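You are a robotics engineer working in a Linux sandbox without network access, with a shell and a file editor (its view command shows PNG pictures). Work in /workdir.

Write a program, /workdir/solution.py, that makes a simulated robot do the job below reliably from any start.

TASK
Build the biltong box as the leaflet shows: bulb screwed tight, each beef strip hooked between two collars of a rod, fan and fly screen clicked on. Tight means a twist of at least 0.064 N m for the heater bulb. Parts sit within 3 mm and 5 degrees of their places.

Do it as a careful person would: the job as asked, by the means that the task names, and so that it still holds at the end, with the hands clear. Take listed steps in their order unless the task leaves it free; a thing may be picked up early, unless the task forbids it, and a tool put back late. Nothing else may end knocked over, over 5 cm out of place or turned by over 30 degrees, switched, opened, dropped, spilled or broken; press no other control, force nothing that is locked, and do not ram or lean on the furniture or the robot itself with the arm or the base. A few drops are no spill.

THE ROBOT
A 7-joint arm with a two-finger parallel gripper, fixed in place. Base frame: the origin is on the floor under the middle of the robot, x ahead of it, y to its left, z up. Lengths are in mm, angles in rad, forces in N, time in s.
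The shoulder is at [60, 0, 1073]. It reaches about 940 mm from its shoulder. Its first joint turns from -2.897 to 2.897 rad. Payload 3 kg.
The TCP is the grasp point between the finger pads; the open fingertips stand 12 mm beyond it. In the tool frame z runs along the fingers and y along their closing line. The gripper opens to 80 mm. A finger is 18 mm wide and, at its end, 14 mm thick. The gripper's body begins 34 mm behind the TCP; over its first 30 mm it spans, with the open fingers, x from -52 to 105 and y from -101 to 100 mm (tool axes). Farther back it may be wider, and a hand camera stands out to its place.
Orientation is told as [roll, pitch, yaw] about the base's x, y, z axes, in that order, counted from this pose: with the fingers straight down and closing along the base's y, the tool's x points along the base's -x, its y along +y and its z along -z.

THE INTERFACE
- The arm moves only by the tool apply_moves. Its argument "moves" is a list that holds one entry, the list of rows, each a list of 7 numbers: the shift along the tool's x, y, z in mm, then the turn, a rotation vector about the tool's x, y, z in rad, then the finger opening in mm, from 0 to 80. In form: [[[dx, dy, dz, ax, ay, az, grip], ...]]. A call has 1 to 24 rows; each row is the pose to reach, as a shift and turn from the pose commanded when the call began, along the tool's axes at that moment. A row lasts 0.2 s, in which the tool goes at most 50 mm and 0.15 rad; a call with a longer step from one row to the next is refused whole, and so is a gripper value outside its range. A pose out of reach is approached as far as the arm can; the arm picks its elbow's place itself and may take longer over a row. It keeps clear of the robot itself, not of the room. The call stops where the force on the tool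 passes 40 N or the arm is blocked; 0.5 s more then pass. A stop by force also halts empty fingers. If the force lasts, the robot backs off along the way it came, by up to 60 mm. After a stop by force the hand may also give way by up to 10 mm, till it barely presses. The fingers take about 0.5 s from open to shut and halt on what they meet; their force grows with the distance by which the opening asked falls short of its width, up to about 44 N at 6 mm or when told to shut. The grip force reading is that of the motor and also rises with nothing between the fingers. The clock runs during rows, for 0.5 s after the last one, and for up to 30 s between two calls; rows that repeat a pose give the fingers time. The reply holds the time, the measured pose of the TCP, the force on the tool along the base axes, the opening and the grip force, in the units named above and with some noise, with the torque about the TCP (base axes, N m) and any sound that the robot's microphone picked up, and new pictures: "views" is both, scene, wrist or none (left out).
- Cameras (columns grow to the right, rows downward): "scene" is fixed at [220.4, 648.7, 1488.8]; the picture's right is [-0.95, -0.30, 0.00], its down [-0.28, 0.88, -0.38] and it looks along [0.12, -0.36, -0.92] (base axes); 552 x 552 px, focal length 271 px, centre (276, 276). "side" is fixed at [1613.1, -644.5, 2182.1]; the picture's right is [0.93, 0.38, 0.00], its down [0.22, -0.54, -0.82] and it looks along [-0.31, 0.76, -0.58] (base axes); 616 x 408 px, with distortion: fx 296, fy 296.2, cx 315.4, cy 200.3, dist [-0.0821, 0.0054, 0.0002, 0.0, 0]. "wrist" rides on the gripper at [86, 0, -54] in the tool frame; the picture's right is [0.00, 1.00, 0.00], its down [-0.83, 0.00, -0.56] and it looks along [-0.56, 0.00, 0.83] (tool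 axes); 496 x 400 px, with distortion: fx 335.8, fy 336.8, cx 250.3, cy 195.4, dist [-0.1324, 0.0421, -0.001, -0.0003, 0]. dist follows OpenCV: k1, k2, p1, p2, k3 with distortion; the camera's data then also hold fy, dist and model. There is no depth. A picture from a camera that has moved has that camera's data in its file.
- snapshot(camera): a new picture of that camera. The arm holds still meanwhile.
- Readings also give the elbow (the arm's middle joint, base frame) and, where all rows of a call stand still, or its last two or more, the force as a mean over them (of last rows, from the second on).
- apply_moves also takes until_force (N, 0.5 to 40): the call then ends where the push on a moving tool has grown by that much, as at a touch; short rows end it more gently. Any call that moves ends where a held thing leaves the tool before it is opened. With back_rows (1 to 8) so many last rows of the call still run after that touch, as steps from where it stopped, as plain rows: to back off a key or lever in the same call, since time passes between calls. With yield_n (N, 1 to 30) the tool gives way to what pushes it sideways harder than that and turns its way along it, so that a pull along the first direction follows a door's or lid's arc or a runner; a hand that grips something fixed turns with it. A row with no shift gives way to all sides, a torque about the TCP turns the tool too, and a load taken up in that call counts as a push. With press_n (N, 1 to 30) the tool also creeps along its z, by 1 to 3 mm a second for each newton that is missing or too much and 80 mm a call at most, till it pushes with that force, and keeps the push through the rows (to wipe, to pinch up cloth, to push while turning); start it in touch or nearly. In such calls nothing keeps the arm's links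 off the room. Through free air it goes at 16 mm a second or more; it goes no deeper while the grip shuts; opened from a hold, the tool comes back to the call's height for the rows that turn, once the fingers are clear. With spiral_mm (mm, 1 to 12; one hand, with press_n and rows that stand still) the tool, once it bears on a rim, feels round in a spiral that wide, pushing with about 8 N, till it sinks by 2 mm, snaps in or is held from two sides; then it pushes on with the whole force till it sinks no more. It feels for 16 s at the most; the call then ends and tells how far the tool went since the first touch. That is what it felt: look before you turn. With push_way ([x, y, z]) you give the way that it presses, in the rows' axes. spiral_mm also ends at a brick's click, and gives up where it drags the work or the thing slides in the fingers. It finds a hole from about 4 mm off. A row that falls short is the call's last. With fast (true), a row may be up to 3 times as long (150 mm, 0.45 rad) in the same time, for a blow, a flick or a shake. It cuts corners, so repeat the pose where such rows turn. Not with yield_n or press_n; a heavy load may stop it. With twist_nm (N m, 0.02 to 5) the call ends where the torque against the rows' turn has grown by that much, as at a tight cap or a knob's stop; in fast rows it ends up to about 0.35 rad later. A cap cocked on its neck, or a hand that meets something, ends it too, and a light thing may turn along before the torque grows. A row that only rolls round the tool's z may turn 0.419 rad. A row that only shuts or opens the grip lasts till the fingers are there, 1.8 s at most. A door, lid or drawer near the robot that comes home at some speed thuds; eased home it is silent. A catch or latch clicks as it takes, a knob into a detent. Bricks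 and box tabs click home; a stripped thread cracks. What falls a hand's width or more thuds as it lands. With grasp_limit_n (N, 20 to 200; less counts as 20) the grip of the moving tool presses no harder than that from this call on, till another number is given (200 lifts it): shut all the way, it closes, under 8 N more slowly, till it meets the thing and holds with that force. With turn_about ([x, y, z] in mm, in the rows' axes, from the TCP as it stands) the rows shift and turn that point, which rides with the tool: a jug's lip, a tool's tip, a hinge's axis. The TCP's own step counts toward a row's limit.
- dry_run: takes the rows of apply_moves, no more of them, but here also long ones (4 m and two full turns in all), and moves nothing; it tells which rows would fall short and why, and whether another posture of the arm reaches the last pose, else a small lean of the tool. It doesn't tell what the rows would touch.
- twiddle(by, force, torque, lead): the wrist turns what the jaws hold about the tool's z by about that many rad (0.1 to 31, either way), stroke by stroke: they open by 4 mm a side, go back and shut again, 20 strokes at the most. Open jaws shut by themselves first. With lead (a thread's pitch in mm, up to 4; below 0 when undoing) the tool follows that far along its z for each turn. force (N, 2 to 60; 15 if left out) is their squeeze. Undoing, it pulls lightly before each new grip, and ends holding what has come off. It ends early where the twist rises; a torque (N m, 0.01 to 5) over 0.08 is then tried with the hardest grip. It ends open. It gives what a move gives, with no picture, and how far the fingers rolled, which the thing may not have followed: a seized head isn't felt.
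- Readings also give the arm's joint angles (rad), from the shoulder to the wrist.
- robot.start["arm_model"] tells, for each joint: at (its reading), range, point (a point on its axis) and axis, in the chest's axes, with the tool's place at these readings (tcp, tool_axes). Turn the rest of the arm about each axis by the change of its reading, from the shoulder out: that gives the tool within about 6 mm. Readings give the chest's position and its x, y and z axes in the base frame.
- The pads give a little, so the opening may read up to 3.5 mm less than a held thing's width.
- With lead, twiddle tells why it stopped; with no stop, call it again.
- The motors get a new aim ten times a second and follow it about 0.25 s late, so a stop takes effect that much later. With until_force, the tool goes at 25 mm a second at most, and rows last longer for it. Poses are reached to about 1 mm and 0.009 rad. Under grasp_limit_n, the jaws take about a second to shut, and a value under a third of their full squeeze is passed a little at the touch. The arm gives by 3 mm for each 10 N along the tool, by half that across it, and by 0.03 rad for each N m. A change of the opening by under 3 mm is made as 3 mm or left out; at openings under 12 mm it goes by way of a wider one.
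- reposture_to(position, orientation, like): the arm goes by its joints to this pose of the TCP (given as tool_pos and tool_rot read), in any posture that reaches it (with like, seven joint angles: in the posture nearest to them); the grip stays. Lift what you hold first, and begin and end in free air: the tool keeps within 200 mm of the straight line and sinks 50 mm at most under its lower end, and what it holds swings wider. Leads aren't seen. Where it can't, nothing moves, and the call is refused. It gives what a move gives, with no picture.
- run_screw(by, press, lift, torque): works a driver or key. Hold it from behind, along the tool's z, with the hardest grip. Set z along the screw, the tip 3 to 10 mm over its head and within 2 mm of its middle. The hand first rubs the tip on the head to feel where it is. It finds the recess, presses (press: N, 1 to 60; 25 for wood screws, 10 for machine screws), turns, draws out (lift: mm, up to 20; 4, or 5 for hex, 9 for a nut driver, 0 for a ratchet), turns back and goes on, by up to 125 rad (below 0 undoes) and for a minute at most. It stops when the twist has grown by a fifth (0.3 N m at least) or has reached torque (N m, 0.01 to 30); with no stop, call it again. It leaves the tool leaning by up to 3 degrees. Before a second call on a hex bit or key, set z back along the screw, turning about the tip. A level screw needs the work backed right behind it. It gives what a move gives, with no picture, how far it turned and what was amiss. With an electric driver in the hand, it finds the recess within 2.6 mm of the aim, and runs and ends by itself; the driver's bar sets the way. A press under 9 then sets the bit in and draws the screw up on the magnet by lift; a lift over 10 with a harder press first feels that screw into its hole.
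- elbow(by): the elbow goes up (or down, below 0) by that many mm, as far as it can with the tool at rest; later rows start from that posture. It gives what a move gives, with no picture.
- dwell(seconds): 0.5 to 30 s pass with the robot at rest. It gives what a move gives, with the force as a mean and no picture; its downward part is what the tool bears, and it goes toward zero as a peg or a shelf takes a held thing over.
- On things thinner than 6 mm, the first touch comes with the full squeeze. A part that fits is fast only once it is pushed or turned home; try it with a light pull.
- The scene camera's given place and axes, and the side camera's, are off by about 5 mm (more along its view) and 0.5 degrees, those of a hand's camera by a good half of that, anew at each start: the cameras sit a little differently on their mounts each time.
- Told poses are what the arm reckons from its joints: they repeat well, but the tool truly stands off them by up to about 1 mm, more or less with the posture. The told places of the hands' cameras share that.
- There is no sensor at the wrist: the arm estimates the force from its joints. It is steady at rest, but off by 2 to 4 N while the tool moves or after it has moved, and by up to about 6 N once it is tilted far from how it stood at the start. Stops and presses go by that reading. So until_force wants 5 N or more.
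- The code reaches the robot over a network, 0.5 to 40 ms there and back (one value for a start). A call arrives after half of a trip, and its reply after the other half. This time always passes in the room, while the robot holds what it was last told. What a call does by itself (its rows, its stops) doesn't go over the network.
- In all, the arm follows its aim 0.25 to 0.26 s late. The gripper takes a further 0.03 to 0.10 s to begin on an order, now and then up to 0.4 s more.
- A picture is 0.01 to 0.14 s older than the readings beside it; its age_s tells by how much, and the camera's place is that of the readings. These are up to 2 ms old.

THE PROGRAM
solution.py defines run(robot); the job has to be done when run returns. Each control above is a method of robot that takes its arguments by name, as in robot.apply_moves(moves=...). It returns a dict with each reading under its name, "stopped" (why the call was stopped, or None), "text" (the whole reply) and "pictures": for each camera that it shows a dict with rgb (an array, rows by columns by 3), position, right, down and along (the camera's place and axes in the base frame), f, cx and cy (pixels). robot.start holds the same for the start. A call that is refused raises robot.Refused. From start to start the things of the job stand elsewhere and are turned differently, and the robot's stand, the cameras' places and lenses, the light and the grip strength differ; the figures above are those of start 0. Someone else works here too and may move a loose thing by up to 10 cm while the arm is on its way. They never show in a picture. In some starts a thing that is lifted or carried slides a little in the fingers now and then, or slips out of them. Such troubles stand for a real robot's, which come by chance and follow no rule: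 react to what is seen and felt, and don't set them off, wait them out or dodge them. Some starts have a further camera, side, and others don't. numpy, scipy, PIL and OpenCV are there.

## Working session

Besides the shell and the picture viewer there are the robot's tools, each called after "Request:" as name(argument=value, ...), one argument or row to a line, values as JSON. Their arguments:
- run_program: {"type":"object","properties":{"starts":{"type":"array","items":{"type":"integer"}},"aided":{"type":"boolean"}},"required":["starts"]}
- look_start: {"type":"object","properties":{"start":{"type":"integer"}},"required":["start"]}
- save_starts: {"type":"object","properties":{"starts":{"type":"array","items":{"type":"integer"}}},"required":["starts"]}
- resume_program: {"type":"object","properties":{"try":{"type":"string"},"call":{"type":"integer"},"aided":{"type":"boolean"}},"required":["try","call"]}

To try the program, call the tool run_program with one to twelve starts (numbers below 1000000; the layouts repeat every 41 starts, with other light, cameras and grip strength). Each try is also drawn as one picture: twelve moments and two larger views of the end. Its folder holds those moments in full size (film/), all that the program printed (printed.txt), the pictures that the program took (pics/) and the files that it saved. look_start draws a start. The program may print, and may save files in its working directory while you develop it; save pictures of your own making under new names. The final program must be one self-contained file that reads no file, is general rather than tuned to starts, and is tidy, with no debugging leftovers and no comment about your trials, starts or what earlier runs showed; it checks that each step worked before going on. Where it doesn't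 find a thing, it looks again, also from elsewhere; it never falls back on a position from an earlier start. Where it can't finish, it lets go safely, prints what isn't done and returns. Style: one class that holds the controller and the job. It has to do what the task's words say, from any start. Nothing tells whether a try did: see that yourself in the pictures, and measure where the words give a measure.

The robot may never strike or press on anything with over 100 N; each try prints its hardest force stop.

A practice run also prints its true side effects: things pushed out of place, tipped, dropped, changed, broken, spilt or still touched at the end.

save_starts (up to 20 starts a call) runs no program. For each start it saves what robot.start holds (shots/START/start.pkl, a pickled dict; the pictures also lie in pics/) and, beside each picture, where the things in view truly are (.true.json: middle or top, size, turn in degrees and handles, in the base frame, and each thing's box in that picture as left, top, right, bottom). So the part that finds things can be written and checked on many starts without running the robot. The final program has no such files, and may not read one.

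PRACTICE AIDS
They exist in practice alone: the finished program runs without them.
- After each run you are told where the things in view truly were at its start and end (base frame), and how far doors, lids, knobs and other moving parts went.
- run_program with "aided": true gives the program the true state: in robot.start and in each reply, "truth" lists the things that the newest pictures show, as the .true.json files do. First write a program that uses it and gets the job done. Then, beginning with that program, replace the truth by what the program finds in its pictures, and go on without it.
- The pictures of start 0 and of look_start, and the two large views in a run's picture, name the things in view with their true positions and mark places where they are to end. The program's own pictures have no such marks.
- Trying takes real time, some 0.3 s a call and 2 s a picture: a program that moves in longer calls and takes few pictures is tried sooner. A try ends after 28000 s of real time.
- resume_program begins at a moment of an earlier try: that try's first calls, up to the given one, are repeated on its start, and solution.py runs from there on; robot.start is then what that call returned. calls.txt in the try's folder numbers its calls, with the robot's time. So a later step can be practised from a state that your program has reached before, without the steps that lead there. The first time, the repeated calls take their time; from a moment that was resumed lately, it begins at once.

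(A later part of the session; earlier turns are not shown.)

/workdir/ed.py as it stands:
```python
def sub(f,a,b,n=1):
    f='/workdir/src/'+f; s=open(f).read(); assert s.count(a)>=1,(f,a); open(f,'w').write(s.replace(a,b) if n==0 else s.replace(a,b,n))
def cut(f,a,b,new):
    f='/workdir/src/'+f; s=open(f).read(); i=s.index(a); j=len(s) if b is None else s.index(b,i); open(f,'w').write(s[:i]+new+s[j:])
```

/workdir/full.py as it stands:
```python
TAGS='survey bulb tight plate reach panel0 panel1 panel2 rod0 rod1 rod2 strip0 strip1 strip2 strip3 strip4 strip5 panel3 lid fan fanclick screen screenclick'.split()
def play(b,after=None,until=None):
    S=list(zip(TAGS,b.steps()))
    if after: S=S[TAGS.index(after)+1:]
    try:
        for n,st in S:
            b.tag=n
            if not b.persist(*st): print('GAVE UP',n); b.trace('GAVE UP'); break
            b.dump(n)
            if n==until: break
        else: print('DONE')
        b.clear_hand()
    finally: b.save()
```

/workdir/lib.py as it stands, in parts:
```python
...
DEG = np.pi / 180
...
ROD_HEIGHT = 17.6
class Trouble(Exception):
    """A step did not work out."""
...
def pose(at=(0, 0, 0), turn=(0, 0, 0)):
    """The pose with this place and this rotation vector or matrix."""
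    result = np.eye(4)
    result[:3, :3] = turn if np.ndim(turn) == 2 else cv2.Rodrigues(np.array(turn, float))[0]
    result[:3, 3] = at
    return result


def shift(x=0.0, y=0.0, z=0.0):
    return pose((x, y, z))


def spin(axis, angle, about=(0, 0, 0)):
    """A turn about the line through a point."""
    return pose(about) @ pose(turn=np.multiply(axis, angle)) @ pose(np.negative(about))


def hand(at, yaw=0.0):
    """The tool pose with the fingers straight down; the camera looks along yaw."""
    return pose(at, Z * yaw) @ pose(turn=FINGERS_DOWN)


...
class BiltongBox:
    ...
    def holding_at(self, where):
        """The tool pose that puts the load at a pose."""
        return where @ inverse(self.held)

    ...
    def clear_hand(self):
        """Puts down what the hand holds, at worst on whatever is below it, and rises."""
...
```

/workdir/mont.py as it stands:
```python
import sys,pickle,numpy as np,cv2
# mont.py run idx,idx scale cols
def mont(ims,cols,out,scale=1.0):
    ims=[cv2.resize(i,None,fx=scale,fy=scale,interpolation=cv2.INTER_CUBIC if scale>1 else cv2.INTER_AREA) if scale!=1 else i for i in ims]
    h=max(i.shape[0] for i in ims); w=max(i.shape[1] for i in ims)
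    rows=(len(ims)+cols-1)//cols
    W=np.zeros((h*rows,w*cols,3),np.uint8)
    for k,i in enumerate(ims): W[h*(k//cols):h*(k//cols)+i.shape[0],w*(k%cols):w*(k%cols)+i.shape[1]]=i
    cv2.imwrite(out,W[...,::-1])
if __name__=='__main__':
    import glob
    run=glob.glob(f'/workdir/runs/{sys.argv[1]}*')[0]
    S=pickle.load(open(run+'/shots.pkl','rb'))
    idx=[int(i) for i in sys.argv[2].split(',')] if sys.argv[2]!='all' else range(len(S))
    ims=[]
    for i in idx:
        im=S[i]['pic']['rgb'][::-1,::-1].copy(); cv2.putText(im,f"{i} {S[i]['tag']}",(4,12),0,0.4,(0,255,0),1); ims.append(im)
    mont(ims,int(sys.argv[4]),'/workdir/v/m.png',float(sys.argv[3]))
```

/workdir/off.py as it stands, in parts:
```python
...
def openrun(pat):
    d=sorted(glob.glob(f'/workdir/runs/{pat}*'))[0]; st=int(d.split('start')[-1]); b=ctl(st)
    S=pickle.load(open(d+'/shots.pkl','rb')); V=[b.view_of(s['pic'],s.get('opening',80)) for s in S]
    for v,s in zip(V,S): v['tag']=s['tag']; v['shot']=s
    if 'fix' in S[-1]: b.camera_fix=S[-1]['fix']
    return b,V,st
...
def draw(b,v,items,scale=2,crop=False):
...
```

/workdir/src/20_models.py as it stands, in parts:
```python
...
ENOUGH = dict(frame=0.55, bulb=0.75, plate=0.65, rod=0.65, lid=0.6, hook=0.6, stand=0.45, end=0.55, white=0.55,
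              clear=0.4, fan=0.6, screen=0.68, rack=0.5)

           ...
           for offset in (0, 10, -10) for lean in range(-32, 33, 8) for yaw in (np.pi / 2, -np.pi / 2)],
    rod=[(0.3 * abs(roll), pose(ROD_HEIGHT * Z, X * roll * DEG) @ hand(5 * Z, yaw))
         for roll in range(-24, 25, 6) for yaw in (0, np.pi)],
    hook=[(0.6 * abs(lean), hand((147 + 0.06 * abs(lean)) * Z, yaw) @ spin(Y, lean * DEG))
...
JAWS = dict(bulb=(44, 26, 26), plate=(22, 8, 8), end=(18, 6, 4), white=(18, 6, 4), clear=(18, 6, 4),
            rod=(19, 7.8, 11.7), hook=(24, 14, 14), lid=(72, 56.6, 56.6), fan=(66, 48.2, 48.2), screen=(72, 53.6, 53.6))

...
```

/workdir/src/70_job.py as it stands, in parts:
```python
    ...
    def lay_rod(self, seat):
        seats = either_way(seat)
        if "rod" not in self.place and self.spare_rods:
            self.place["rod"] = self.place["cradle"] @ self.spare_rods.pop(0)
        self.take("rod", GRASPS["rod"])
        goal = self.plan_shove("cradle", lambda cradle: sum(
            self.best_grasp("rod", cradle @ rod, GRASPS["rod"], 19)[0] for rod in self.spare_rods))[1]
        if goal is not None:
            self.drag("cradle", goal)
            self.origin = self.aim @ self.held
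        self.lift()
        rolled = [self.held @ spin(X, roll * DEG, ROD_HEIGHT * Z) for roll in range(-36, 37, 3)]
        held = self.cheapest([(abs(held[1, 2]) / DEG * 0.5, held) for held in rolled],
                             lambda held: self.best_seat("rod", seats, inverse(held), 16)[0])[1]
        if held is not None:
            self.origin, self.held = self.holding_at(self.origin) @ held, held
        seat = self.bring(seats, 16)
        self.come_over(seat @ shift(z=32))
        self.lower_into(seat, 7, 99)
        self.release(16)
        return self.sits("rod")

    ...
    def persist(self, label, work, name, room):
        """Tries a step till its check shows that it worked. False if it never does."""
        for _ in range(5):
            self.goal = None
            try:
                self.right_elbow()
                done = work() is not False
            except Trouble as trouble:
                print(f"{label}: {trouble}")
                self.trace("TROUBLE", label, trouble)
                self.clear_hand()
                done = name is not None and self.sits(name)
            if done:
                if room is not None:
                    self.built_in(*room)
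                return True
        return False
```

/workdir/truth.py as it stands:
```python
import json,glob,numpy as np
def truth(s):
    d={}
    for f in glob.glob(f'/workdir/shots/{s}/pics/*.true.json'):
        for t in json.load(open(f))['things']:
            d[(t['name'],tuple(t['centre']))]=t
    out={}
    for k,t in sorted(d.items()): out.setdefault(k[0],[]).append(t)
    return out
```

```bash
cd /workdir; python3 - <<'E'
from ed import *
sub('20_models.py','''    rod=[(0.3 * abs(roll), pose(ROD_HEIGHT * Z, X * roll * DEG) @ hand(5 * Z, yaw))
         for roll in range(-24, 25, 6) for yaw in (0, np.pi)],''','''    rod=[(0.3 * abs(roll) + 0.2 * abs(offset) + 0.6 * abs(lean),
          pose((offset, 0, ROD_HEIGHT), X * roll * DEG) @ hand(5 * Z, yaw) @ spin(Y, lean * DEG))
         for offset, lean, roll, yaw in itertools.product((0, 42, -42), range(-24, 25, 12), range(-24, 25, 6), (0, np.pi))
         if roll ** 2 + lean ** 2 < 750],''')
sub('20_models.py','rod=(19, 7.8, 11.7)','rod=(20, 7.8, 13.4)')
sub('70_job.py','''        if held is not None:
            self.origin, self.held = self.holding_at(self.origin) @ held, held
''','''        if held is None:
            notch = max((self.place["cradle"] @ shift(y=y) for y in (36, -36)), key=partial(apart, self.place["frame"]))
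            self.origin = pose(notch[:3, 3], self.origin[:3, :3])
            raise Trouble("the rod has to be taken anew where there is more room")
        self.origin, self.held = self.holding_at(self.origin) @ held, held
''')
sub('70_job.py','GRASPS["rod"], 19)','GRASPS["rod"], 20)')
E
./build.sh; grep -h "\] rack " runs/030*/log.txt runs/033*/log.txt | awk '{print $2,$4}' | tr '\n' ' ' | cut -c1-2500; cat t16.py
```

```text
p12] 0.61 p32] 0.66 p36] 0.64 p40] 0.7 p86] 0.89 p12] 0.7 p27] 0.71 p31] 0.77 p35] 0.9 p37] 0.89 p39] 0.9 p41] 0.9 p43] 0.9 p12] 0.63 p27] 0.63 p31] 0.7 p35] 0.71 p81] 0.79 p12] 0.59 p25] 0.62 p29] 0.7 p33] 0.83 p79] 0.88 p12] 0.71 p28] 0.69 p30] 0.59 p34] 0.68 p38] 0.79 p87] 0.87 p14] 0.6 p33] 0.58 p35] 0.41 p36] 0.47 p37] 0.5 p42] 0.56 p44] 0.38 p45] 0.47 p51] 0.56 p53] 0.4 p54] 0.47 p60] 0.56 p62] 0.4 p63] 0.47 p69] 0.53 p71] 0.4 p72] 0.47 p78] 0.55 p80] 0.38 p81] 0.46 p87] 0.57 p89] 0.39 p90] 0.47 p96] 0.56 p98] 0.39 p99] 0.47 p105] 0.56 p107] 0.4 p108] 0.45 p114] 0.55 p116] 0.39 p117] 0.48 p123] 0.54 p125] 0.37 p126] 0.47 p132] 0.55 p134] 0.39 p135] 0.46 p141] 0.57 p143] 0.39 p144] 0.49 p150] 0.57 p152] 0.38 p153] 0.46 p159] 0.55 p161] 0.39 p162] 0.49 p168] 0.56 p15] 0.68 p12] 0.63 p31] 0.6 p35] 0.68 p37] 0.43 p38] 0.43 p38] 0.42 p39] 0.46 p56] 0.42 p57] 0.43 p57] 0.4 p58] 0.46 p75] 0.43 p76] 0.44 p76] 0.41 p77] 0.45 p82] 0.3 p94] 0.44 p95] 0.43 p95] 0.41 p96] 0.46 
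from off import *
b,V,st=openrun('033_start4')
ims=[]
for i in (32,33,34,35,36,42):
    sh,w,_=[f for f in V[i]['shot']['fits'] if len(f[0]['edges'])>900][-1] if any(len(f[0]['edges'])>900 for f in V[i]['shot']['fits']) else (None,None,None)
    R=V[33]['shot']['fits'][0][1] if i<34 else V[35]['shot']['fits'][0][1]
    ims.append(draw(b,V[i],[(b.shapes['rack'],R)],1.3))
mont(ims,3,'v/m.png')
```

```bash
cd /workdir; python3 - <<'E'
from ed import *
sub('20_models.py','screen=0.68, rack=0.5)','screen=0.68, rack=0.35)')
sub('70_job.py','''            except Trouble as trouble:''','''            except (Trouble, self.robot.Refused) as trouble:''')
s=open('/workdir/src/70_job.py').read()
s+='''
    def build(self):
        """Does the steps in their order and says which are left if one of them cannot be done."""
        steps = self.steps()
        while steps and self.persist(*steps[0]):
            steps.pop(0)
        self.clear_hand()
        print("Not done: " + ", ".join(step[0] for step in steps) if steps else "The biltong box is built.")
'''
open('/workdir/src/70_job.py','w').write(s)
E
cat full.py > exp.py; echo 'def run(robot): play(Dev(robot))' >> exp.py; ./build.sh exp.py
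```

```text
(no output)
```

Request:
run_program(
  starts=[4,5,6,8],
  aided=true,
)

```text
start 4: the program ran to its end; ended at 1619 s after 765 calls; force stops 0; side effects: none; picture: runs/034_start4/film.png
truly, at the start (base frame, mm): biltong box frame middle [447.0, 633.0, 852.0], turned 137.0 degrees; drip plate middle [644.0, 493.0, 749.0], turned 46.0 degrees; notched end panel middle [249.0, 812.0, 852.0], turned -67.0 degrees; notched end panel middle [286.0, 828.0, 852.0], turned -67.0 degrees; clear front panel middle [323.0, 843.0, 852.0], turned -67.0 degrees; white back panel middle [359.0, 859.0, 852.0], turned -67.0 degrees; hanging rod middle [305.0, 435.0, 758.0], turned -28.0 degrees; hanging rod middle [322.0, 467.0, 758.0], turned -28.0 degrees; hanging rod middle [338.0, 499.0, 758.0], turned -28.0 degrees; hooked beef strip middle [602.0, 286.0, 828.0], turned 39.0 degrees; hooked beef strip middle [631.0, 309.0, 828.0], turned 39.0 degrees; hooked beef strip middle [660.0, 332.0, 828.0], turned 39.0 degrees; hooked beef strip middle [689.0, 356.0, 828.0], turned 39.0 degrees; hooked beef strip middle [718.0, 379.0, 828.0], turned 39.0 degrees; hooked beef strip middle [746.0, 402.0, 828.0], turned 39.0 degrees; biltong box lid middle [94.0, 735.0, 754.0], turned -54.0 degrees
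truly, at the end (base frame, mm): biltong box frame middle [427.0, 614.0, 852.0], turned 129.0 degrees; biltong box lid middle [425.0, 615.0, 971.0], turned -51.0 degrees; small round fan middle [425.0, 615.0, 989.0], turned 75.0 degrees; teal fly screen middle [425.0, 615.0, 1000.0], turned -2.0 degrees; rod rest middle [305.0, 429.0, 750.0], turned -19.0 degrees; panel rack middle [284.0, 805.0, 761.0], turned -74.0 degrees; biltong box leaflet middle [696.0, 788.0, 873.0], turned -48.0 degrees; bulb stand middle [446.0, 334.0, 748.0], turned -70.0 degrees
rod 2: the rod did not go into its seat
strip 5: the strip was not at its place
strip 5: the strip was not at its place
strip 5: the strip was not at its place
strip 5: the strip was not at its place
DONE

start 5: the program ran to its end; ended at 1296 s after 673 calls; force stops 0; side effects: none; picture: runs/034_start5/film.png
truly, at the start (base frame, mm): biltong box frame middle [789.0, 142.0, 852.0], turned 79.0 degrees; drip plate middle [728.0, -66.0, 749.0], turned 0.0 degrees; notched end panel middle [770.0, 380.0, 852.0], turned -88.0 degrees; notched end panel middle [810.0, 381.0, 852.0], turned -88.0 degrees; clear front panel middle [850.0, 383.0, 852.0], turned -88.0 degrees; white back panel middle [889.0, 384.0, 852.0], turned -88.0 degrees; hanging rod middle [542.0, 137.0, 758.0], turned -100.0 degrees; hanging rod middle [578.0, 131.0, 758.0], turned -100.0 degrees; hanging rod middle [613.0, 125.0, 758.0], turned -100.0 degrees; hooked beef strip middle [632.0, -195.0, 828.0], turned -4.0 degrees; hooked beef strip middle [668.0, -197.0, 828.0], turned -4.0 degrees; hooked beef strip middle [705.0, -200.0, 828.0], turned -4.0 degrees; hooked beef strip middle [742.0, -202.0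, 828.0], turned -4.0 degrees; hooked beef strip middle [779.0, -204.0, 828.0], turned -4.0 degrees; hooked beef strip middle [816.0, -207.0, 828.0], turned -4.0 degrees; biltong box lid middle [618.0, 430.0, 754.0], turned -74.0 degrees
truly, at the end (base frame, mm): biltong box frame middle [754.0, 148.0, 852.0], turned 76.0 degrees; notched end panel middle [729.0, 52.0, 864.0], turned 166.0 degrees; clear front panel middle [819.0, 132.0, 864.0], turned -104.0 degrees; white back panel middle [685.0, 165.0, 864.0], turned -104.0 degrees; biltong box lid middle [752.0, 149.0, 971.0], turned -104.0 degrees; small round fan middle [752.0, 149.0, 989.0], turned -25.0 degrees; teal fly screen middle [752.0, 149.0, 1000.0], turned -130.0 degrees; biltong box leaflet middle [1021.0, 17.0, 873.0], turned -85.0 degrees; panel rack middle [801.0, 372.0, 761.0], turned -111.0 degrees; rod rest middle [537.0, 137.0, 750.0], turned -92.0 degrees
DONE

start 6: the program ran to its end; ended at 1265 s after 664 calls; force stops 0; side effects: none; picture: runs/034_start6/film.png
truly, at the start (base frame, mm): biltong box frame middle [536.0, 470.0, 852.0], turned -45.0 degrees; drip plate middle [643.0, 281.0, 749.0], turned 43.0 degrees; notched end panel middle [342.0, 692.0, 852.0], turned -74.0 degrees; notched end panel middle [380.0, 702.0, 852.0], turned -74.0 degrees; clear front panel middle [419.0, 713.0, 852.0], turned -74.0 degrees; white back panel middle [457.0, 724.0, 852.0], turned -74.0 degrees; hanging rod middle [341.0, 339.0, 758.0], turned -64.0 degrees; hanging rod middle [373.0, 355.0, 758.0], turned -64.0 degrees; hanging rod middle [405.0, 371.0, 758.0], turned -64.0 degrees; hooked beef strip middle [677.0, 130.0, 828.0], turned 46.0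 degrees; hooked beef strip middle [702.0, 157.0, 828.0], turned 46.0 degrees; hooked beef strip middle [728.0, 183.0, 828.0], turned 46.0 degrees; hooked beef strip middle [754.0, 210.0, 828.0], turned 46.0 degrees; hooked beef strip middle [779.0, 237.0, 828.0], turned 46.0 degrees; hooked beef strip middle [805.0, 263.0, 828.0], turned 46.0 degrees; biltong box lid middle [199.0, 561.0, 754.0], turned -71.0 degrees
truly, at the end (base frame, mm): biltong box frame middle [535.0, 471.0, 852.0], turned -45.0 degrees; notched end panel middle [466.0, 542.0, 864.0], turned -135.0 degrees; hanging rod middle [560.0, 499.0, 932.0], turned 135.0 degrees; hanging rod middle [535.0, 473.0, 932.0], turned 135.0 degrees; biltong box lid middle [534.0, 471.0, 971.0], turned -45.0 degrees; small round fan middle [534.0, 471.0, 989.0], turned 4.0 degrees; teal fly screen middle [534.0, 471.0, 1000.0], turned -120.0 degrees; biltong box leaflet middle [787.0, 569.0, 873.0], turned -36.0 degrees; rod rest middle [373.0, 356.0, 750.0], turned -64.0 degrees; panel rack middle [383.0, 704.0, 761.0], turned -75.0 degrees; bulb stand middle [465.0, 211.0, 748.0], turned -28.0 degrees; hook stand middle [740.0, 197.0, 806.0], turned 46.0 degrees
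the fly screen: the screen did not go into its seat
DONE

start 8: the program ran to its end; ended at 84 s after 53 calls; force stops 0; side effects: none; picture: runs/034_start8/film.png
truly, at the start (base frame, mm): biltong box frame middle [413.0, 361.0, 852.0], turned -45.0 degrees; drip plate middle [610.0, 267.0, 749.0], turned 49.0 degrees; notched end panel middle [292.0, 571.0, 852.0], turned -28.0 degrees; notched end panel middle [311.0, 606.0, 852.0], turned -28.0 degrees; clear front panel middle [330.0, 642.0, 852.0], turned -28.0 degrees; white back panel middle [349.0, 677.0, 852.0], turned -28.0 degrees; hanging rod middle [272.0, 230.0, 758.0], turned -50.0 degrees; hanging rod middle [299.0, 253.0, 758.0], turned -50.0 degrees; hanging rod middle [327.0, 276.0, 758.0], turned -50.0 degrees; hooked beef strip middle [605.0, 73.0, 828.0], turned 42.0 degrees; hooked beef strip middle [632.0, 98.0, 828.0], turned 42.0 degrees; hooked beef strip middle [660.0, 122.0, 828.0], turned 42.0 degrees; hooked beef strip middle [687.0, 147.0, 828.0], turned 42.0 degrees; hooked beef strip middle [714.0, 172.0, 828.0], turned 42.0 degrees; hooked beef strip middle [742.0, 197.0, 828.0], turned 42.0 degrees; biltong box lid middle [141.0, 517.0, 754.0], turned 133.0 degrees
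truly, at the end (base frame, mm): biltong box frame middle [413.0, 361.0, 852.0], turned -45.0 degrees; drip plate middle [610.0, 267.0, 749.0], turned 49.0 degrees; notched end panel middle [292.0, 571.0, 852.0], turned -28.0 degrees; notched end panel middle [311.0, 606.0, 852.0], turned -28.0 degrees; clear front panel middle [330.0, 642.0, 852.0], turned -28.0 degrees; white back panel middle [349.0, 677.0, 852.0], turned -28.0 degrees; hanging rod middle [272.0, 230.0, 758.0], turned -50.0 degrees; hanging rod middle [299.0, 253.0, 758.0], turned -50.0 degrees; hanging rod middle [327.0, 276.0, 758.0], turned -50.0 degrees; hooked beef strip middle [605.0, 73.0, 828.0], turned 42.0 degrees; hooked beef strip middle [632.0, 98.0, 828.0], turned 42.0 degrees; hooked beef strip middle [660.0, 122.0, 828.0], turned 42.0 degrees; hooked beef strip middle [687.0, 147.0, 828.0], turned 42.0 degrees; hooked beef strip middle [714.0, 172.0, 828.0], turned 42.0 degrees; hooked beef strip middle [742.0, 197.0, 828.0], turned 42.0 degrees; biltong box lid middle [141.0, 517.0, 754.0], turned 133.0 degrees
the bulb: there is no room to take hold of the bulb
the bulb: there is no room to take hold of the bulb
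the bulb: there is no room to take hold of the bulb
the bulb: there is no room to take hold of the bulb
the bulb: there is no room to take hold of the bulb
GAVE UP bulb
```

```bash
cd /workdir; ./S 034 | cut -c1-420; grep -n "bulb" runs/034_start8/log.txt | head; cat runs/034_start8/printed.txt | head -3
```

```text
== 034_start4
  survey@48 cal0.86 red[0.61, 0.26]
  bulb@71 c0 g17 seat-0.2 sits0.97(0,0,-0)p19
  tight@140 tw0.175 tw0.035 tw0.035 sits0.95(-0,1,-1)p21
  plate@179 c9 g30 seat-0.3 g29 seat-0.9 sits0.76(-0,-0,1)p28
  reach@191 SHOVE frame 46.53[0.2, 31.58, 0.0]-8.03 c1
  panel0@227 SHOVE rack 112.53[21.0, -31.5, 0.0]-8.00 SHOVE rack 112.53[21.0, -31.5, 0.0]-8.00 c6 c3 g30 bottom0.4 sits0.56(0,-0,0)p36
  panel1@275 SHOVE rack 101.67[3.76, -1.54, -0.1]-0.75 SHOVE rack 101.67[3.76, -1.54, -0.1]-0.75 c6 SHOVE rack 101.38[3.26, -0.97, 0.0]-0.53 SHOVE rack 101.38[3.26, -0.97, 0.0]-0.53 c6 c5 g30 bottom-0.1 sits0.56(0,0,-1)p44
  panel2@299 c24 g29 bottom0.4 sits0.55(-0,-0,1)p48
  rod0@323 <300 p48 ELBOW [0.6, 0.127, 0.33, 1.737, -0.044, 1.285, 0.035]> c2 g30 SHOVE cradle 34.67[0.0, 42.0, 0.0]8.00 seat-0.3 sits0.82(-2,1,-1)p52
  rod1@385 c2 g30 seat14.8 seat14.5 seat14.7 seat14.5 seat15.3 <354 p55 TROUBLE rod 2 the rod did not go into its seat> HELD(0.14,0.19,2.0,0.0)p56 c2 g29 seat-0.2 sits0.81(-2,0,-1)p60
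  rod2@407 c8 g30 seat-0.5 sits0.72(-2,1,-1)p64
  strip0@438 c25 c25 g19 hung-0.7 sits0.37(0,0,1)p69
  strip1@468 c22 c22 g20 hung-0.4 sits0.5(-1,1,0)p74
  strip2@498 c7 c7 g24 hung-1.0 sits0.65(1,2,0)p79
  strip3@528 c3 c3 g23 hung-0.5 sits0.52(-1,1,1)p84
  strip4@610 c7 c7 <540 p87 TROUBLE strip 5 the strip was not at its place> c7 c7 <553 p90 TROUBLE strip 5 the strip was not at its place> c7 c7 <566 p93 TROUBLE strip 5 the strip was not at its place> c7 c7 <579 p96 TROUBLE strip 5 the strip was not at its place> c7 c7 g20 hung-0.7 sits0.58(1,2,0)p101
  strip5@640 c3 c3 g20 hung-0.4 sits0.49(-1,1,0)p106
  panel3@669 <641 p106 ELBOW [1.592, 0.148, -0.641, 1.737, 0.096, 1.283, -0.07]> c54 g30 bottom-0.5 sits0.8(-0,0,0)p110
  lid@690 c1 g30 seat0.9 sits0.77(1,-0,-0)p114
  fan@713 <691 p114 ELBOW [0.649, 0.129, 0.393, 1.737, -0.051, 1.285, 0.035]> c2 g29 seat1.5 sits0.71(2,0,-0)p118
  fanclick@729 touch1.6 <728 p119 NOTE None heard: snap> pushed0.4/14N
  screen@749 c1 g30 HELD(0.52,0.86,2.0,0.0)p121 seat2.0 sits0.89(-0,-0,1)p123
  screenclick@764 touch0.9 <763 p124 NOTE None heard: snap> pushed-0.3/13N
== 034_start5
  survey@51 cal0.9 red[0.56, 0.29]
  bulb@74 c0 g16 seat-0.3 sits0.97(0,0,-0)p20
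  tight@145 <75 p20 ELBOW [0.485, 0.126, -0.293, 1.735, 0.038, 1.283, -0.026]> tw0.314 tw0.035 tw0.035 sits1.0(-0,1,-0)p22
  plate@187 c12 g44 seat0.1 g44 seat5.9 seat-0.7 sits0.8(0,0,0)p29
  reach@199 SHOVE frame 39.29[-0.08, 42.26, 0.0]-4.04 c1
  panel0@256 SHOVE rack 138.67[31.5, -10.5, 0.0]-20.00 SHOVE rack 97.09[10.5, -31.5, 0.0]-24.00 SHOVE lid 22.51[21.0, 21.0, 0.0]-4.00 c0 SHOVE rack 97.09[10.5, -31.5, 0.0]-24.00 c7 SHOVE rack 78.45[1.94, -0.93, -0.14]-0.68 SHOVE rack 78.45[1.94, -0.93, -0.14]-0.68 c2 c8 g45 bottom0.1 sits0.56(1,0,-1)p40
  panel1@280 c8 g45 bottom0.3 sits0.59(0,0,-1)p44
  panel2@304 c39 g44 bottom0.1 sits0.62(-0,0,1)p48
  rod0@325 c2 g44 SHOVE cradle 45.58[0.0, 42.0, 0.0]8.00 HELD(0.53,0.58,2.0,0.0)p51 seat-0.3 sits0.81(1,1,-1)p52
  rod1@347 <326 p52 ELBOW [-0.049, 0.124, 0.253, 1.738, -0.035, 1.281, 0.021]> c2 g44 seat-0.1 sits0.83(0,0,-1)p56
  rod2@367 c16 g44 seat0.1 sits0.75(1,-0,-2)p60
  strip0@397 c34 c34 g22 hung-0.6 sits0.45(-1,0,1)p65
  strip1@429 <398 p65 ELBOW [0.436, 0.12, -0.141, 1.738, 0.016, 1.279, -0.009]> c26 c26 g24 hung-0.5 sits0.4(0,1,0)p70
  strip2@459 c7 c7 g22 hung-0.8 sits0.61(0,1,1)p75
  strip3@489 c7 c7 g22 HELD(0.45,0.49,2.0,0.0)p79 hung-0.5 sits0.58(0,1,0)p80
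  strip4@519 c7 c7 g24 hung-0.9 sits0.62(-0,1,1)p85
  strip5@549 c7 c7 g25 hung-0.5 sits0.48(0,0,0)p90
  panel3@575 <550 p90 ELBOW [-0.068, 0.124, 0.204, 1.735, -0.023, 1.285, 0.019]> c18 g45 bottom-0.0 sits0.5(-0,-0,0)p94
  lid@595 c0 g44 HELD(0.38,0.4,2.0,0.0)p97 seat0.9 sits0.8(1,0,-0)p98
  fan@615 c1 g45 seat1.2 sits0.77(0,0,1)p102
  fanclick@634 touch1.4 <633 p103 NOTE None heard: snap> pushed-0.1/20N
  screen@654 c8 g45 seat1.5 sits0.88(-0,0,1)p107
  screenclick@672 touch0.6 <671 p108 NOTE None heard: snap> pushed-0.9/18N
== 034_start6
  survey@42 cal0.86 red[0.22, 0.57]
  bulb@65 c0 g16 seat6.0 sits0.95(-0,-0,-0)p17
  tight@134 tw0.175 tw0.035 tw0.017 sits1.0(-1,1,-0)p19
  plate@172 c18 g28 seat-0.2 g28 seat-0.3 sits0.81(0,1,1)p26
  reach@174 <173 p26 ELBOW [0.476, 0.127, 0.311, 1.735, -0.042, 1.285, 0.03]>
  panel0@213 SHOVE rack 31.88[0.0, -21.0, 0.0]-0.00 c2 c1 g28 mouth-0.4 bottom-0.1 sits0.55(0,-0,-1)p32
  panel1@237 c1 g28 bottom0.0 sits0.52(0,-0,-0)p36
  panel2@262 c35 g28 bottom0.3 sits0.7(-0,-0,1)p40
  rod0@284 c2 g28 HELD(0.5,0.61,2.0,0.0)p42 HELD(0.5,0.58,2.0,0.0)p43 seat-0.2 sits0.77(-1,1,-2)p44
  rod1@306 c2 g28 seat-0.6 sits0.77(-1,0,-2)p48
  rod2@328 c7 g27 HELD(0.52,0.56,2.0,0.0)p50 HELD(0.55,0.63,2.0,0.0)p51 seat-0.3 sits0.71(-1,1,-2)p52
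  strip0@357 c22 c22 g24 hung-0.0 sits0.52(-0,1,0)p57
  strip1@388 <358 p57 ELBOW [0.367, 0.127, 0.354, 1.737, -0.047, 1.281, 0.028]> c22 c22 g23 HELD(0.59,0.62,2.0,0.0)p60 hung0.0 sits0.59(1,0,1)p62
  strip2@418 c3 c3 g24 hung-0.8 sits0.49(-0,1,0)p67
  strip3@448 c3 c3 g23 hung-1.3 sits0.69(-0,1,1)p72
  strip4@479 <449 p72 ELBOW [0.634, 0.124, 0.211, 1.735, -0.026, 1.285, 0.021]> c3 c3 g24 hung-0.5 sits0.55(0,0,-0)p77
  strip5@509 c3 c3 g24 hung-0.3 sits0.7(0,1,1)p82
  panel3@534 c3 g27 bottom0.2 sits0.74(0,0,0)p86
  lid@554 c1 g28 seat0.8 sits0.8(1,-1,-0)p90
  fan@574 c0 g27 seat1.5 sits0.73(1,1,0)p94
  fanclick@590 touch1.8 <589 p95 NOTE None heard: snap> pushed0.7/16N
  screen@649 c3 g27 seat6.6 seat6.4 seat6.7 seat7.7 seat7.7 <619 p98 TROUBLE the fly screen the screen did not go into its seat> c3 g27 seat1.7 sits0.88(-0,0,1)p103
  screenclick@663 touch1.3 <662 p104 NOTE None heard: snap> pushed-0.1/14N
== 034_start8
  survey@45 cal0.85 red[0.25, 0.58]
  ... <46 p13 ELBOW [0.103, 0.281, 1.185, 1.731, -0.271, 1.309, 0.176]> <47 p13 TROUBLE the bulb there is no room to take hold of the bulb> <48 p13 TROUBLE the bulb there is no room to take hold of the bulb> <49 p13 TROUBLE the bulb there is no room to take hold of the bulb> <50 p13 TROUBLE the bulb there is no room to take hold of the bulb> <51 p13 TROUBLE the bulb there is no room to take hold of the bulb> <52 p13 
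5:[45 p13] bulb 0.98 [517.01 137.37 739.94] yaw 0.00 z [0.0, 0.0, 1.0]
6:[45 p13] bulb 0.71 [411.48 360.85 739.94] yaw 0.00 z [0.0, 0.0, 1.0]
35:[47 p13] TROUBLE the bulb there is no room to take hold of the bulb
36:[48 p13] TROUBLE the bulb there is no room to take hold of the bulb
37:[49 p13] TROUBLE the bulb there is no room to take hold of the bulb
38:[50 p13] TROUBLE the bulb there is no room to take hold of the bulb
39:[51 p13] TROUBLE the bulb there is no room to take hold of the bulb
the bulb: there is no room to take hold of the bulb
the bulb: there is no room to take hold of the bulb
the bulb: there is no room to take hold of the bulb
```

```bash
cd /workdir; grep "p5[3-6]\]" runs/034_start4/log.txt | cut -c1-170; grep "p8[5-7]\]\|p9[789]\]" runs/034_start4/log.txt | cut -c1-150; grep "p9[6-9]\]\|p10[0-3]\]" runs/034_start6/log.txt | cut -c1-170;  python3 - <<'E'
from off import *
b,V,st=openrun('034_start4')
ims=[draw(b,V[i],[],1) for i in (54,55,56)]
for i in (85,86): ims.append(draw(b,V[i],[(V[i]['shot']['fits'][-1][0],V[i]['shot']['fits'][-1][1])],1))
b,V,st=openrun('034_start6')
ims+=[draw(b,V[i],[],1) for i in (97,98,99)]
b,V,st=openrun('034_start8')
ims+=[draw(b,V[i],[],1) for i in (9,)]
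mont(ims,3,'v/m.png',1.2)
E
```

```text
[327 p53] rod 0.72 [303.35 430.17 740.05] yaw 160.86 z [0.0, -0.0, 1.0]
[330 p53] took rod z 22.6 F [ 0.9 -0.2 -0.2] T [ 0.17 -0.1   0.13] op 10.7 30.6 q3 0.04  
[330 p53] shove cradle 4.94 [-0.  0.  0.] yaw 0.00 z [0.0, 0.0, 1.0]
[335 p54] held rod 0.53 0.53 -1.0 0.0
[335 p54] TRUE rod [-1.29 -0.31 -0.46]
[335 p54] frame 0.71 [429.87 613.46 740.  ] yaw 130.10 z [-0.0, -0.0, 1.0]
[338 p55] held rod 0.55 0.55 -1.0 0.0
[338 p55] TRUE rod [-1.38 -0.01 -0.74]
[340 p55] seat 0 14.77 z 211.4 F [0.4 0.2 0.1] T [ 0.08 -0.11 -0.03] op 10.7 30.3 q3 0.21 stopped in row 8: the force on the 
[343 p55] seat 1 14.47 z 211.1 F [0.2 0.9 0.5] T [-0.07 -0.21  0.02] op 10.7 30.3 q3 0.22 stopped in row 3: the force on the 
[346 p55] seat 2 14.67 z 211.3 F [-0.3  0.6 -0.4] T [-0.1  -0.14  0.13] op 10.7 29.8 q3 0.23 stopped in row 3: the force on the 
[349 p55] seat 3 14.47 z 211.1 F [-1.2  1.6  0.3] T [-0.16 -0.31 -0.15] op 10.7 30.0 q3 0.24 stopped in row 3: the force on the 
[352 p55] seat 4 15.27 z 211.9 F [-1.5 -0.7  0.9] T [ 0.   -0.16 -0.05] op 10.8 29.7 q3 0.26 stopped in row 3: the force on the 
[354 p55] TROUBLE rod 2 the rod did not go into its seat
[359 p56] held rod 0.14 0.19 2.0 0.0
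[359 p56] TRUE rod [-2.56  0.72 -1.96]
[364 p56] chose rod 2.08 [ 0.   0.  22.6] yaw -0.00 z [0.0, 0.0, -1.0]
[531 p85] hook 0.87 [713.27 379.96 740.05] yaw 39.00 z [0.0147, -0.0016, 0.9999]
[531 p85] hook 0.63 [714.93 378.4  740.  ] yaw -140.46 z [0.0055, 0.0071, 1.0]
[531 p85] chose hook 6.73 [  0.   0. 147.] yaw -0.00 z [0.0, 0.0, -1.0]
[535 p86] hook 0.57 [712.58 380.13 739.61] yaw 38.91 z [0.0227, -0.0032, 0.9997]
[535 p86] hook 0.51 [713.76 378.52 739.63] yaw -140.70 z [0.0146, 0.0075, 0.9999]
[535 p86] chose hook 6.73 [  0.   0. 147.] yaw -0.00 z [0.0, 0.0, -1.0]
[540 p87] stand 0.64 [673.92 346.1  740.  ] yaw 39.02 z [0.0, 0.0, 1.0]
[540 p87] stand 0.48 [651.28 327.74 740.  ] yaw 39.00 z [0.0, 0.0, 1.0]
[540 p87] stand 0.42 [624.81 306.31 740.  ] yaw 39.04 z [0.0, 0.0, 1.0]
[540 p87] stand 0.46 [694.99 363.14 740.  ] yaw 38.93 z [0.0, 0.0, 1.0]
[540 p87] stand 0.36 [728.16 389.99 740.  ] yaw 38.96 z [0.0, 0.0, 1.0]
[540 p87] stand 0.41 [615.14 298.45 740.  ] yaw 39.04 z [0.0, 0.0, 1.0]
[540 p87] stand 0.42 [636.43 315.73 740.  ] yaw 39.03 z [0.0, 0.0, 1.0]
[540 p87] TROUBLE strip 5 the strip was not at its place
[583 p97] hook 0.85 [713.24 381.01 740.04] yaw 39.50 z [0.018, -0.0086, 0.9998]
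[583 p97] hook 0.67 [715.04 379.25 740.  ] yaw -140.29 z [0.0068, 0.0022, 1.0]
[583 p97] chose hook 6.74 [  0.   0. 147.] yaw -0.00 z [0.0, 0.0, -1.0]
[587 p98] hook 0.63 [712.71 381.6  739.69] yaw 39.90 z [0.0232, -0.0126, 0.9997]
[587 p98] hook 0.51 [713.53 380.21 739.74] yaw -139.65 z [0.0176, -0.0033, 0.9998]
[587 p98] chose hook 6.75 [  0.   0. 147.] yaw -0.00 z [0.0, 0.0, -1.0]
[591 p98] took hook z 147.0 F [ 0.3 -0.2  0.5] T [ 0.17 -0.2   0.12] op 12.8 20.3 q3 0.58  
[597 p99] held hook 0.52 0.52 0.0 0.0
[597 p99] TRUE hook [ 1.37  0.15 -1.68]
[597 p99] frame 0.64 [424.55 613.61 740.  ] yaw 129.45 z [-0.0, -0.0, 1.0]
[593 p96] screen 0.9 [617.34  50.02 739.7 ] yaw 0.00 z [0.0, 0.0, 1.0]
[596 p96] took screen z 14.1 F [-1.1  0.5  1.7] T [-0.04 -0.05  0.08] op 52.9 27.9 q3 -0.09  
[600 p97] held screen 0.84 0.84 1.0 0.0
[600 p97] lid 0.82 [535.11 473.91 955.7 ] yaw 134.98 z [0.0, 0.0, 1.0]
[603 p98] held screen 0.84 0.84 1.0 0.0
[605 p98] seat 0 6.6 z 274.7 F [-1.3  0.4  0.6] T [-0.02 -0.1   0.22] op 52.7 27.7 q3 0.11 stopped in row 6: the force on the 
[608 p98] seat 1 6.4 z 274.5 F [-0.7  1.9  1. ] T [-0.19 -0.06  0.08] op 52.7 27.0 q3 0.12 stopped in row 3: the force on the 
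[611 p98] seat 2 6.7 z 274.8 F [-1.8  0.4  0.4] T [ 0.05 -0.02  0.09] op 52.7 27.5 q3 0.12 stopped in row 3: the force on the 
[614 p98] seat 3 7.7 z 275.8 F [-1.5  2.   0.6] T [-0.09 -0.13  0.1 ] op 52.7 27.6 q3 0.13 stopped in row 3: the force on the 
[617 p98] seat 4 7.7 z 275.8 F [-2.1 -0.5 -1.2] T [ 0.02 -0.09  0.13] op 52.7 27.6 q3 0.13 stopped in row 4: the force on the 
[619 p98] TROUBLE the fly screen the screen did not go into its seat
[623 p99] held screen 0.46 0.46 0.0 0.0
[629 p99] chose screen 2.68 [ 0.  0. 14.] yaw 180.00 z [0.0, 0.0, -1.0]
[632 p100] screen 0.91 [617.16  50.51 739.51] yaw 44.99 z [0.0009, 0.0015, 1.0]
[635 p100] took screen z 13.2 F [-1.3  2.1  0.9] T [-0.18  0.    0.27] op 52.5 27.8 q3 -0.06  
[639 p101] held screen 0.84 0.84 1.0 0.0
[639 p101] lid 0.73 [533.59 471.71 955.7 ] yaw 134.70 z [0.0, 0.0, 1.0]
[642 p102] held screen 0.84 0.84 1.0 0.0
[644 p102] seat 0 1.71 z 269.1 F [-1.5  0.7  0.8] T [-0.06 -0.04  0.17] op 52.5 27.7 q3 0.17 stopped in row 8: the force on the 
[649 p103] sits screen 0.88 [-0.21  0.4   0.96] yaw 0.00 z [0.0013, 0.0001, 1.0]
[649 p103] DUMP screen
```

View /workdir/v/m.png

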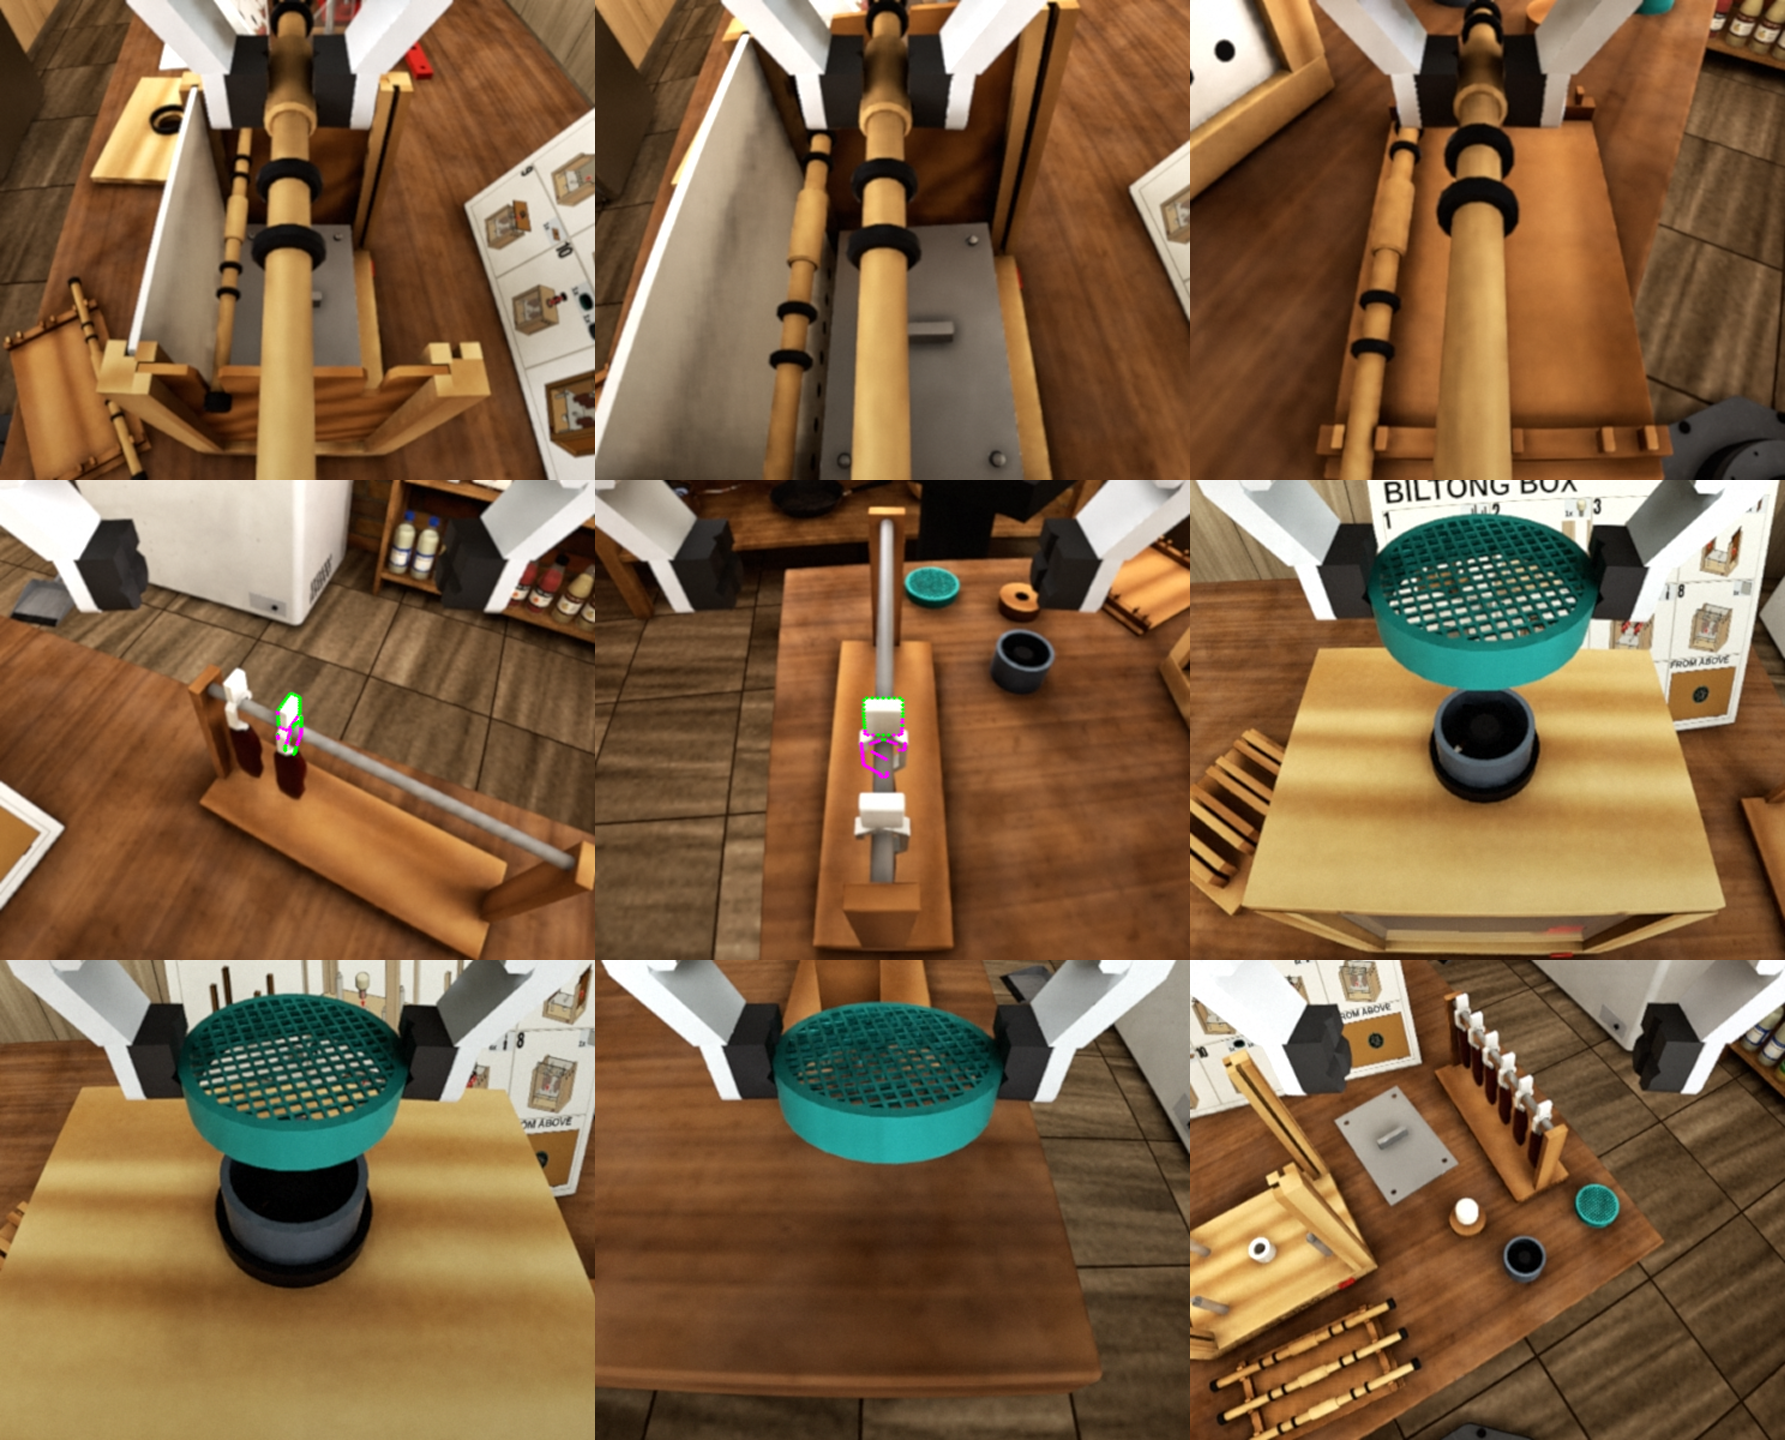

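```bash
cd /workdir; grep "\] frame " runs/034_start4/log.txt | tail -18 | cut -c1-70; grep "\] lid \|\] frame " runs/034_start6/log.txt | tail -22 | cut -c1-70;  python3 - <<'E'
from off import *
b,V,st=openrun('034_start4')
f=lambda i,k=-1:(V[i]['shot']['fits'][k][0],V[i]['shot']['fits'][k][1])
ims=[draw(b,V[i],[f(i)],1.6) for i in (54,58)]
b,V,st=openrun('034_start6')
ims+=[draw(b,V[i],[f(i)],1.6) for i in (97,101)]
mont(ims,2,'v/m.png',1)
E
```

```text
[168 p26] frame 0.77 [444.19 632.97 740.  ] yaw 137.11 z [0.0, 0.0, 1.
[188 p29] frame 0.89 [429.92 613.35 740.  ] yaw 130.02 z [-0.0, -0.0, 
[191 p30] frame 0.87 [430.09 613.27 740.  ] yaw 130.05 z [-0.0, -0.0, 
[217 p35] frame 0.87 [430.1  613.41 740.  ] yaw 130.11 z [-0.0, -0.0, 
[265 p43] frame 0.86 [430.02 613.73 740.  ] yaw 130.11 z [-0.0, -0.0, 
[289 p47] frame 0.79 [429.84 613.87 740.  ] yaw 130.15 z [-0.0, -0.0, 
[313 p50] frame 0.73 [429.83 613.61 740.  ] yaw 130.08 z [-0.0, -0.0, 
[335 p54] frame 0.71 [429.87 613.46 740.  ] yaw 130.10 z [-0.0, -0.0, 
[375 p58] frame 0.71 [424.79 613.42 740.  ] yaw 129.43 z [-0.0, -0.0, 
[397 p62] frame 0.67 [424.8  613.38 740.  ] yaw 129.44 z [-0.0, -0.0, 
[425 p67] frame 0.67 [424.58 613.6  740.  ] yaw 129.46 z [-0.0, -0.0, 
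[455 p72] frame 0.73 [424.9  613.32 740.  ] yaw 129.48 z [-0.0, -0.0, 
[485 p77] frame 0.64 [424.62 613.63 740.  ] yaw 129.46 z [-0.0, -0.0, 
[515 p82] frame 0.74 [424.77 613.17 740.  ] yaw 129.40 z [-0.0, -0.0, 
[597 p99] frame 0.64 [424.55 613.61 740.  ] yaw 129.45 z [-0.0, -0.0, 
[627 p104] frame 0.63 [424.83 613.63 740.  ] yaw 129.47 z [-0.0, -0.0,
[659 p109] frame 0.73 [424.69 613.16 740.  ] yaw 129.46 z [-0.0, -0.0,
[673 p111] frame 0.62 [424.79 613.48 740.  ] yaw 129.52 z [-0.0, -0.0,
[147 p22] lid 0.89 [198.4  561.14 739.7 ] yaw 109.18 z [0.0, 0.0, 1.0]
[161 p24] frame 0.81 [535.06 472.11 739.7 ] yaw -45.10 z [0.0, 0.0, 1.
[200 p31] frame 0.83 [535.11 472.2  739.7 ] yaw -45.12 z [0.0, 0.0, 1.
[227 p35] frame 0.82 [535.31 472.43 739.7 ] yaw -45.07 z [0.0, 0.0, 1.
[252 p39] frame 0.67 [535.15 471.93 739.7 ] yaw -45.07 z [0.0, 0.0, 1.
[274 p42] frame 0.6 [535.26 472.2  739.7 ] yaw -45.03 z [0.0, 0.0, 1.0
[296 p46] frame 0.57 [535.06 472.31 739.7 ] yaw -45.05 z [0.0, 0.0, 1.
[318 p50] frame 0.56 [535.   472.35 739.7 ] yaw -45.08 z [0.0, 0.0, 1.
[344 p55] frame 0.71 [535.05 472.33 739.7 ] yaw -44.97 z [0.0, 0.0, 1.
[375 p60] frame 0.69 [534.73 472.21 739.7 ] yaw -44.97 z [0.0, 0.0, 1.
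[405 p65] frame 0.68 [535.09 472.32 739.7 ] yaw -44.97 z [0.0, 0.0, 1.
[435 p70] frame 0.69 [534.91 472.17 739.7 ] yaw -44.99 z [0.0, 0.0, 1.
[466 p75] frame 0.71 [534.91 472.28 739.7 ] yaw -45.00 z [0.0, 0.0, 1.
[496 p80] frame 0.67 [534.73 472.54 739.7 ] yaw -44.97 z [0.0, 0.0, 1.
[524 p85] frame 0.62 [535.14 472.06 739.7 ] yaw -45.04 z [0.0, 0.0, 1.
[537 p87] frame 0.61 [534.9  472.34 739.7 ] yaw -45.09 z [0.0, 0.0, 1.
[540 p88] lid 0.78 [198.31 560.78 739.7 ] yaw 109.09 z [0.0, 0.0, 1.0]
[564 p92] lid 0.8 [534.98 473.45 955.7 ] yaw 135.09 z [0.0, 0.0, 1.0]
[577 p95] lid 0.8 [535.01 473.88 955.7 ] yaw 135.00 z [0.0, 0.0, 1.0]
[600 p97] lid 0.82 [535.11 473.91 955.7 ] yaw 134.98 z [0.0, 0.0, 1.0]
[639 p101] lid 0.73 [533.59 471.71 955.7 ] yaw 134.70 z [0.0, 0.0, 1.0
[652 p104] lid 0.76 [533.48 471.67 955.7 ] yaw 134.91 z [0.0, 0.0, 1.0
```

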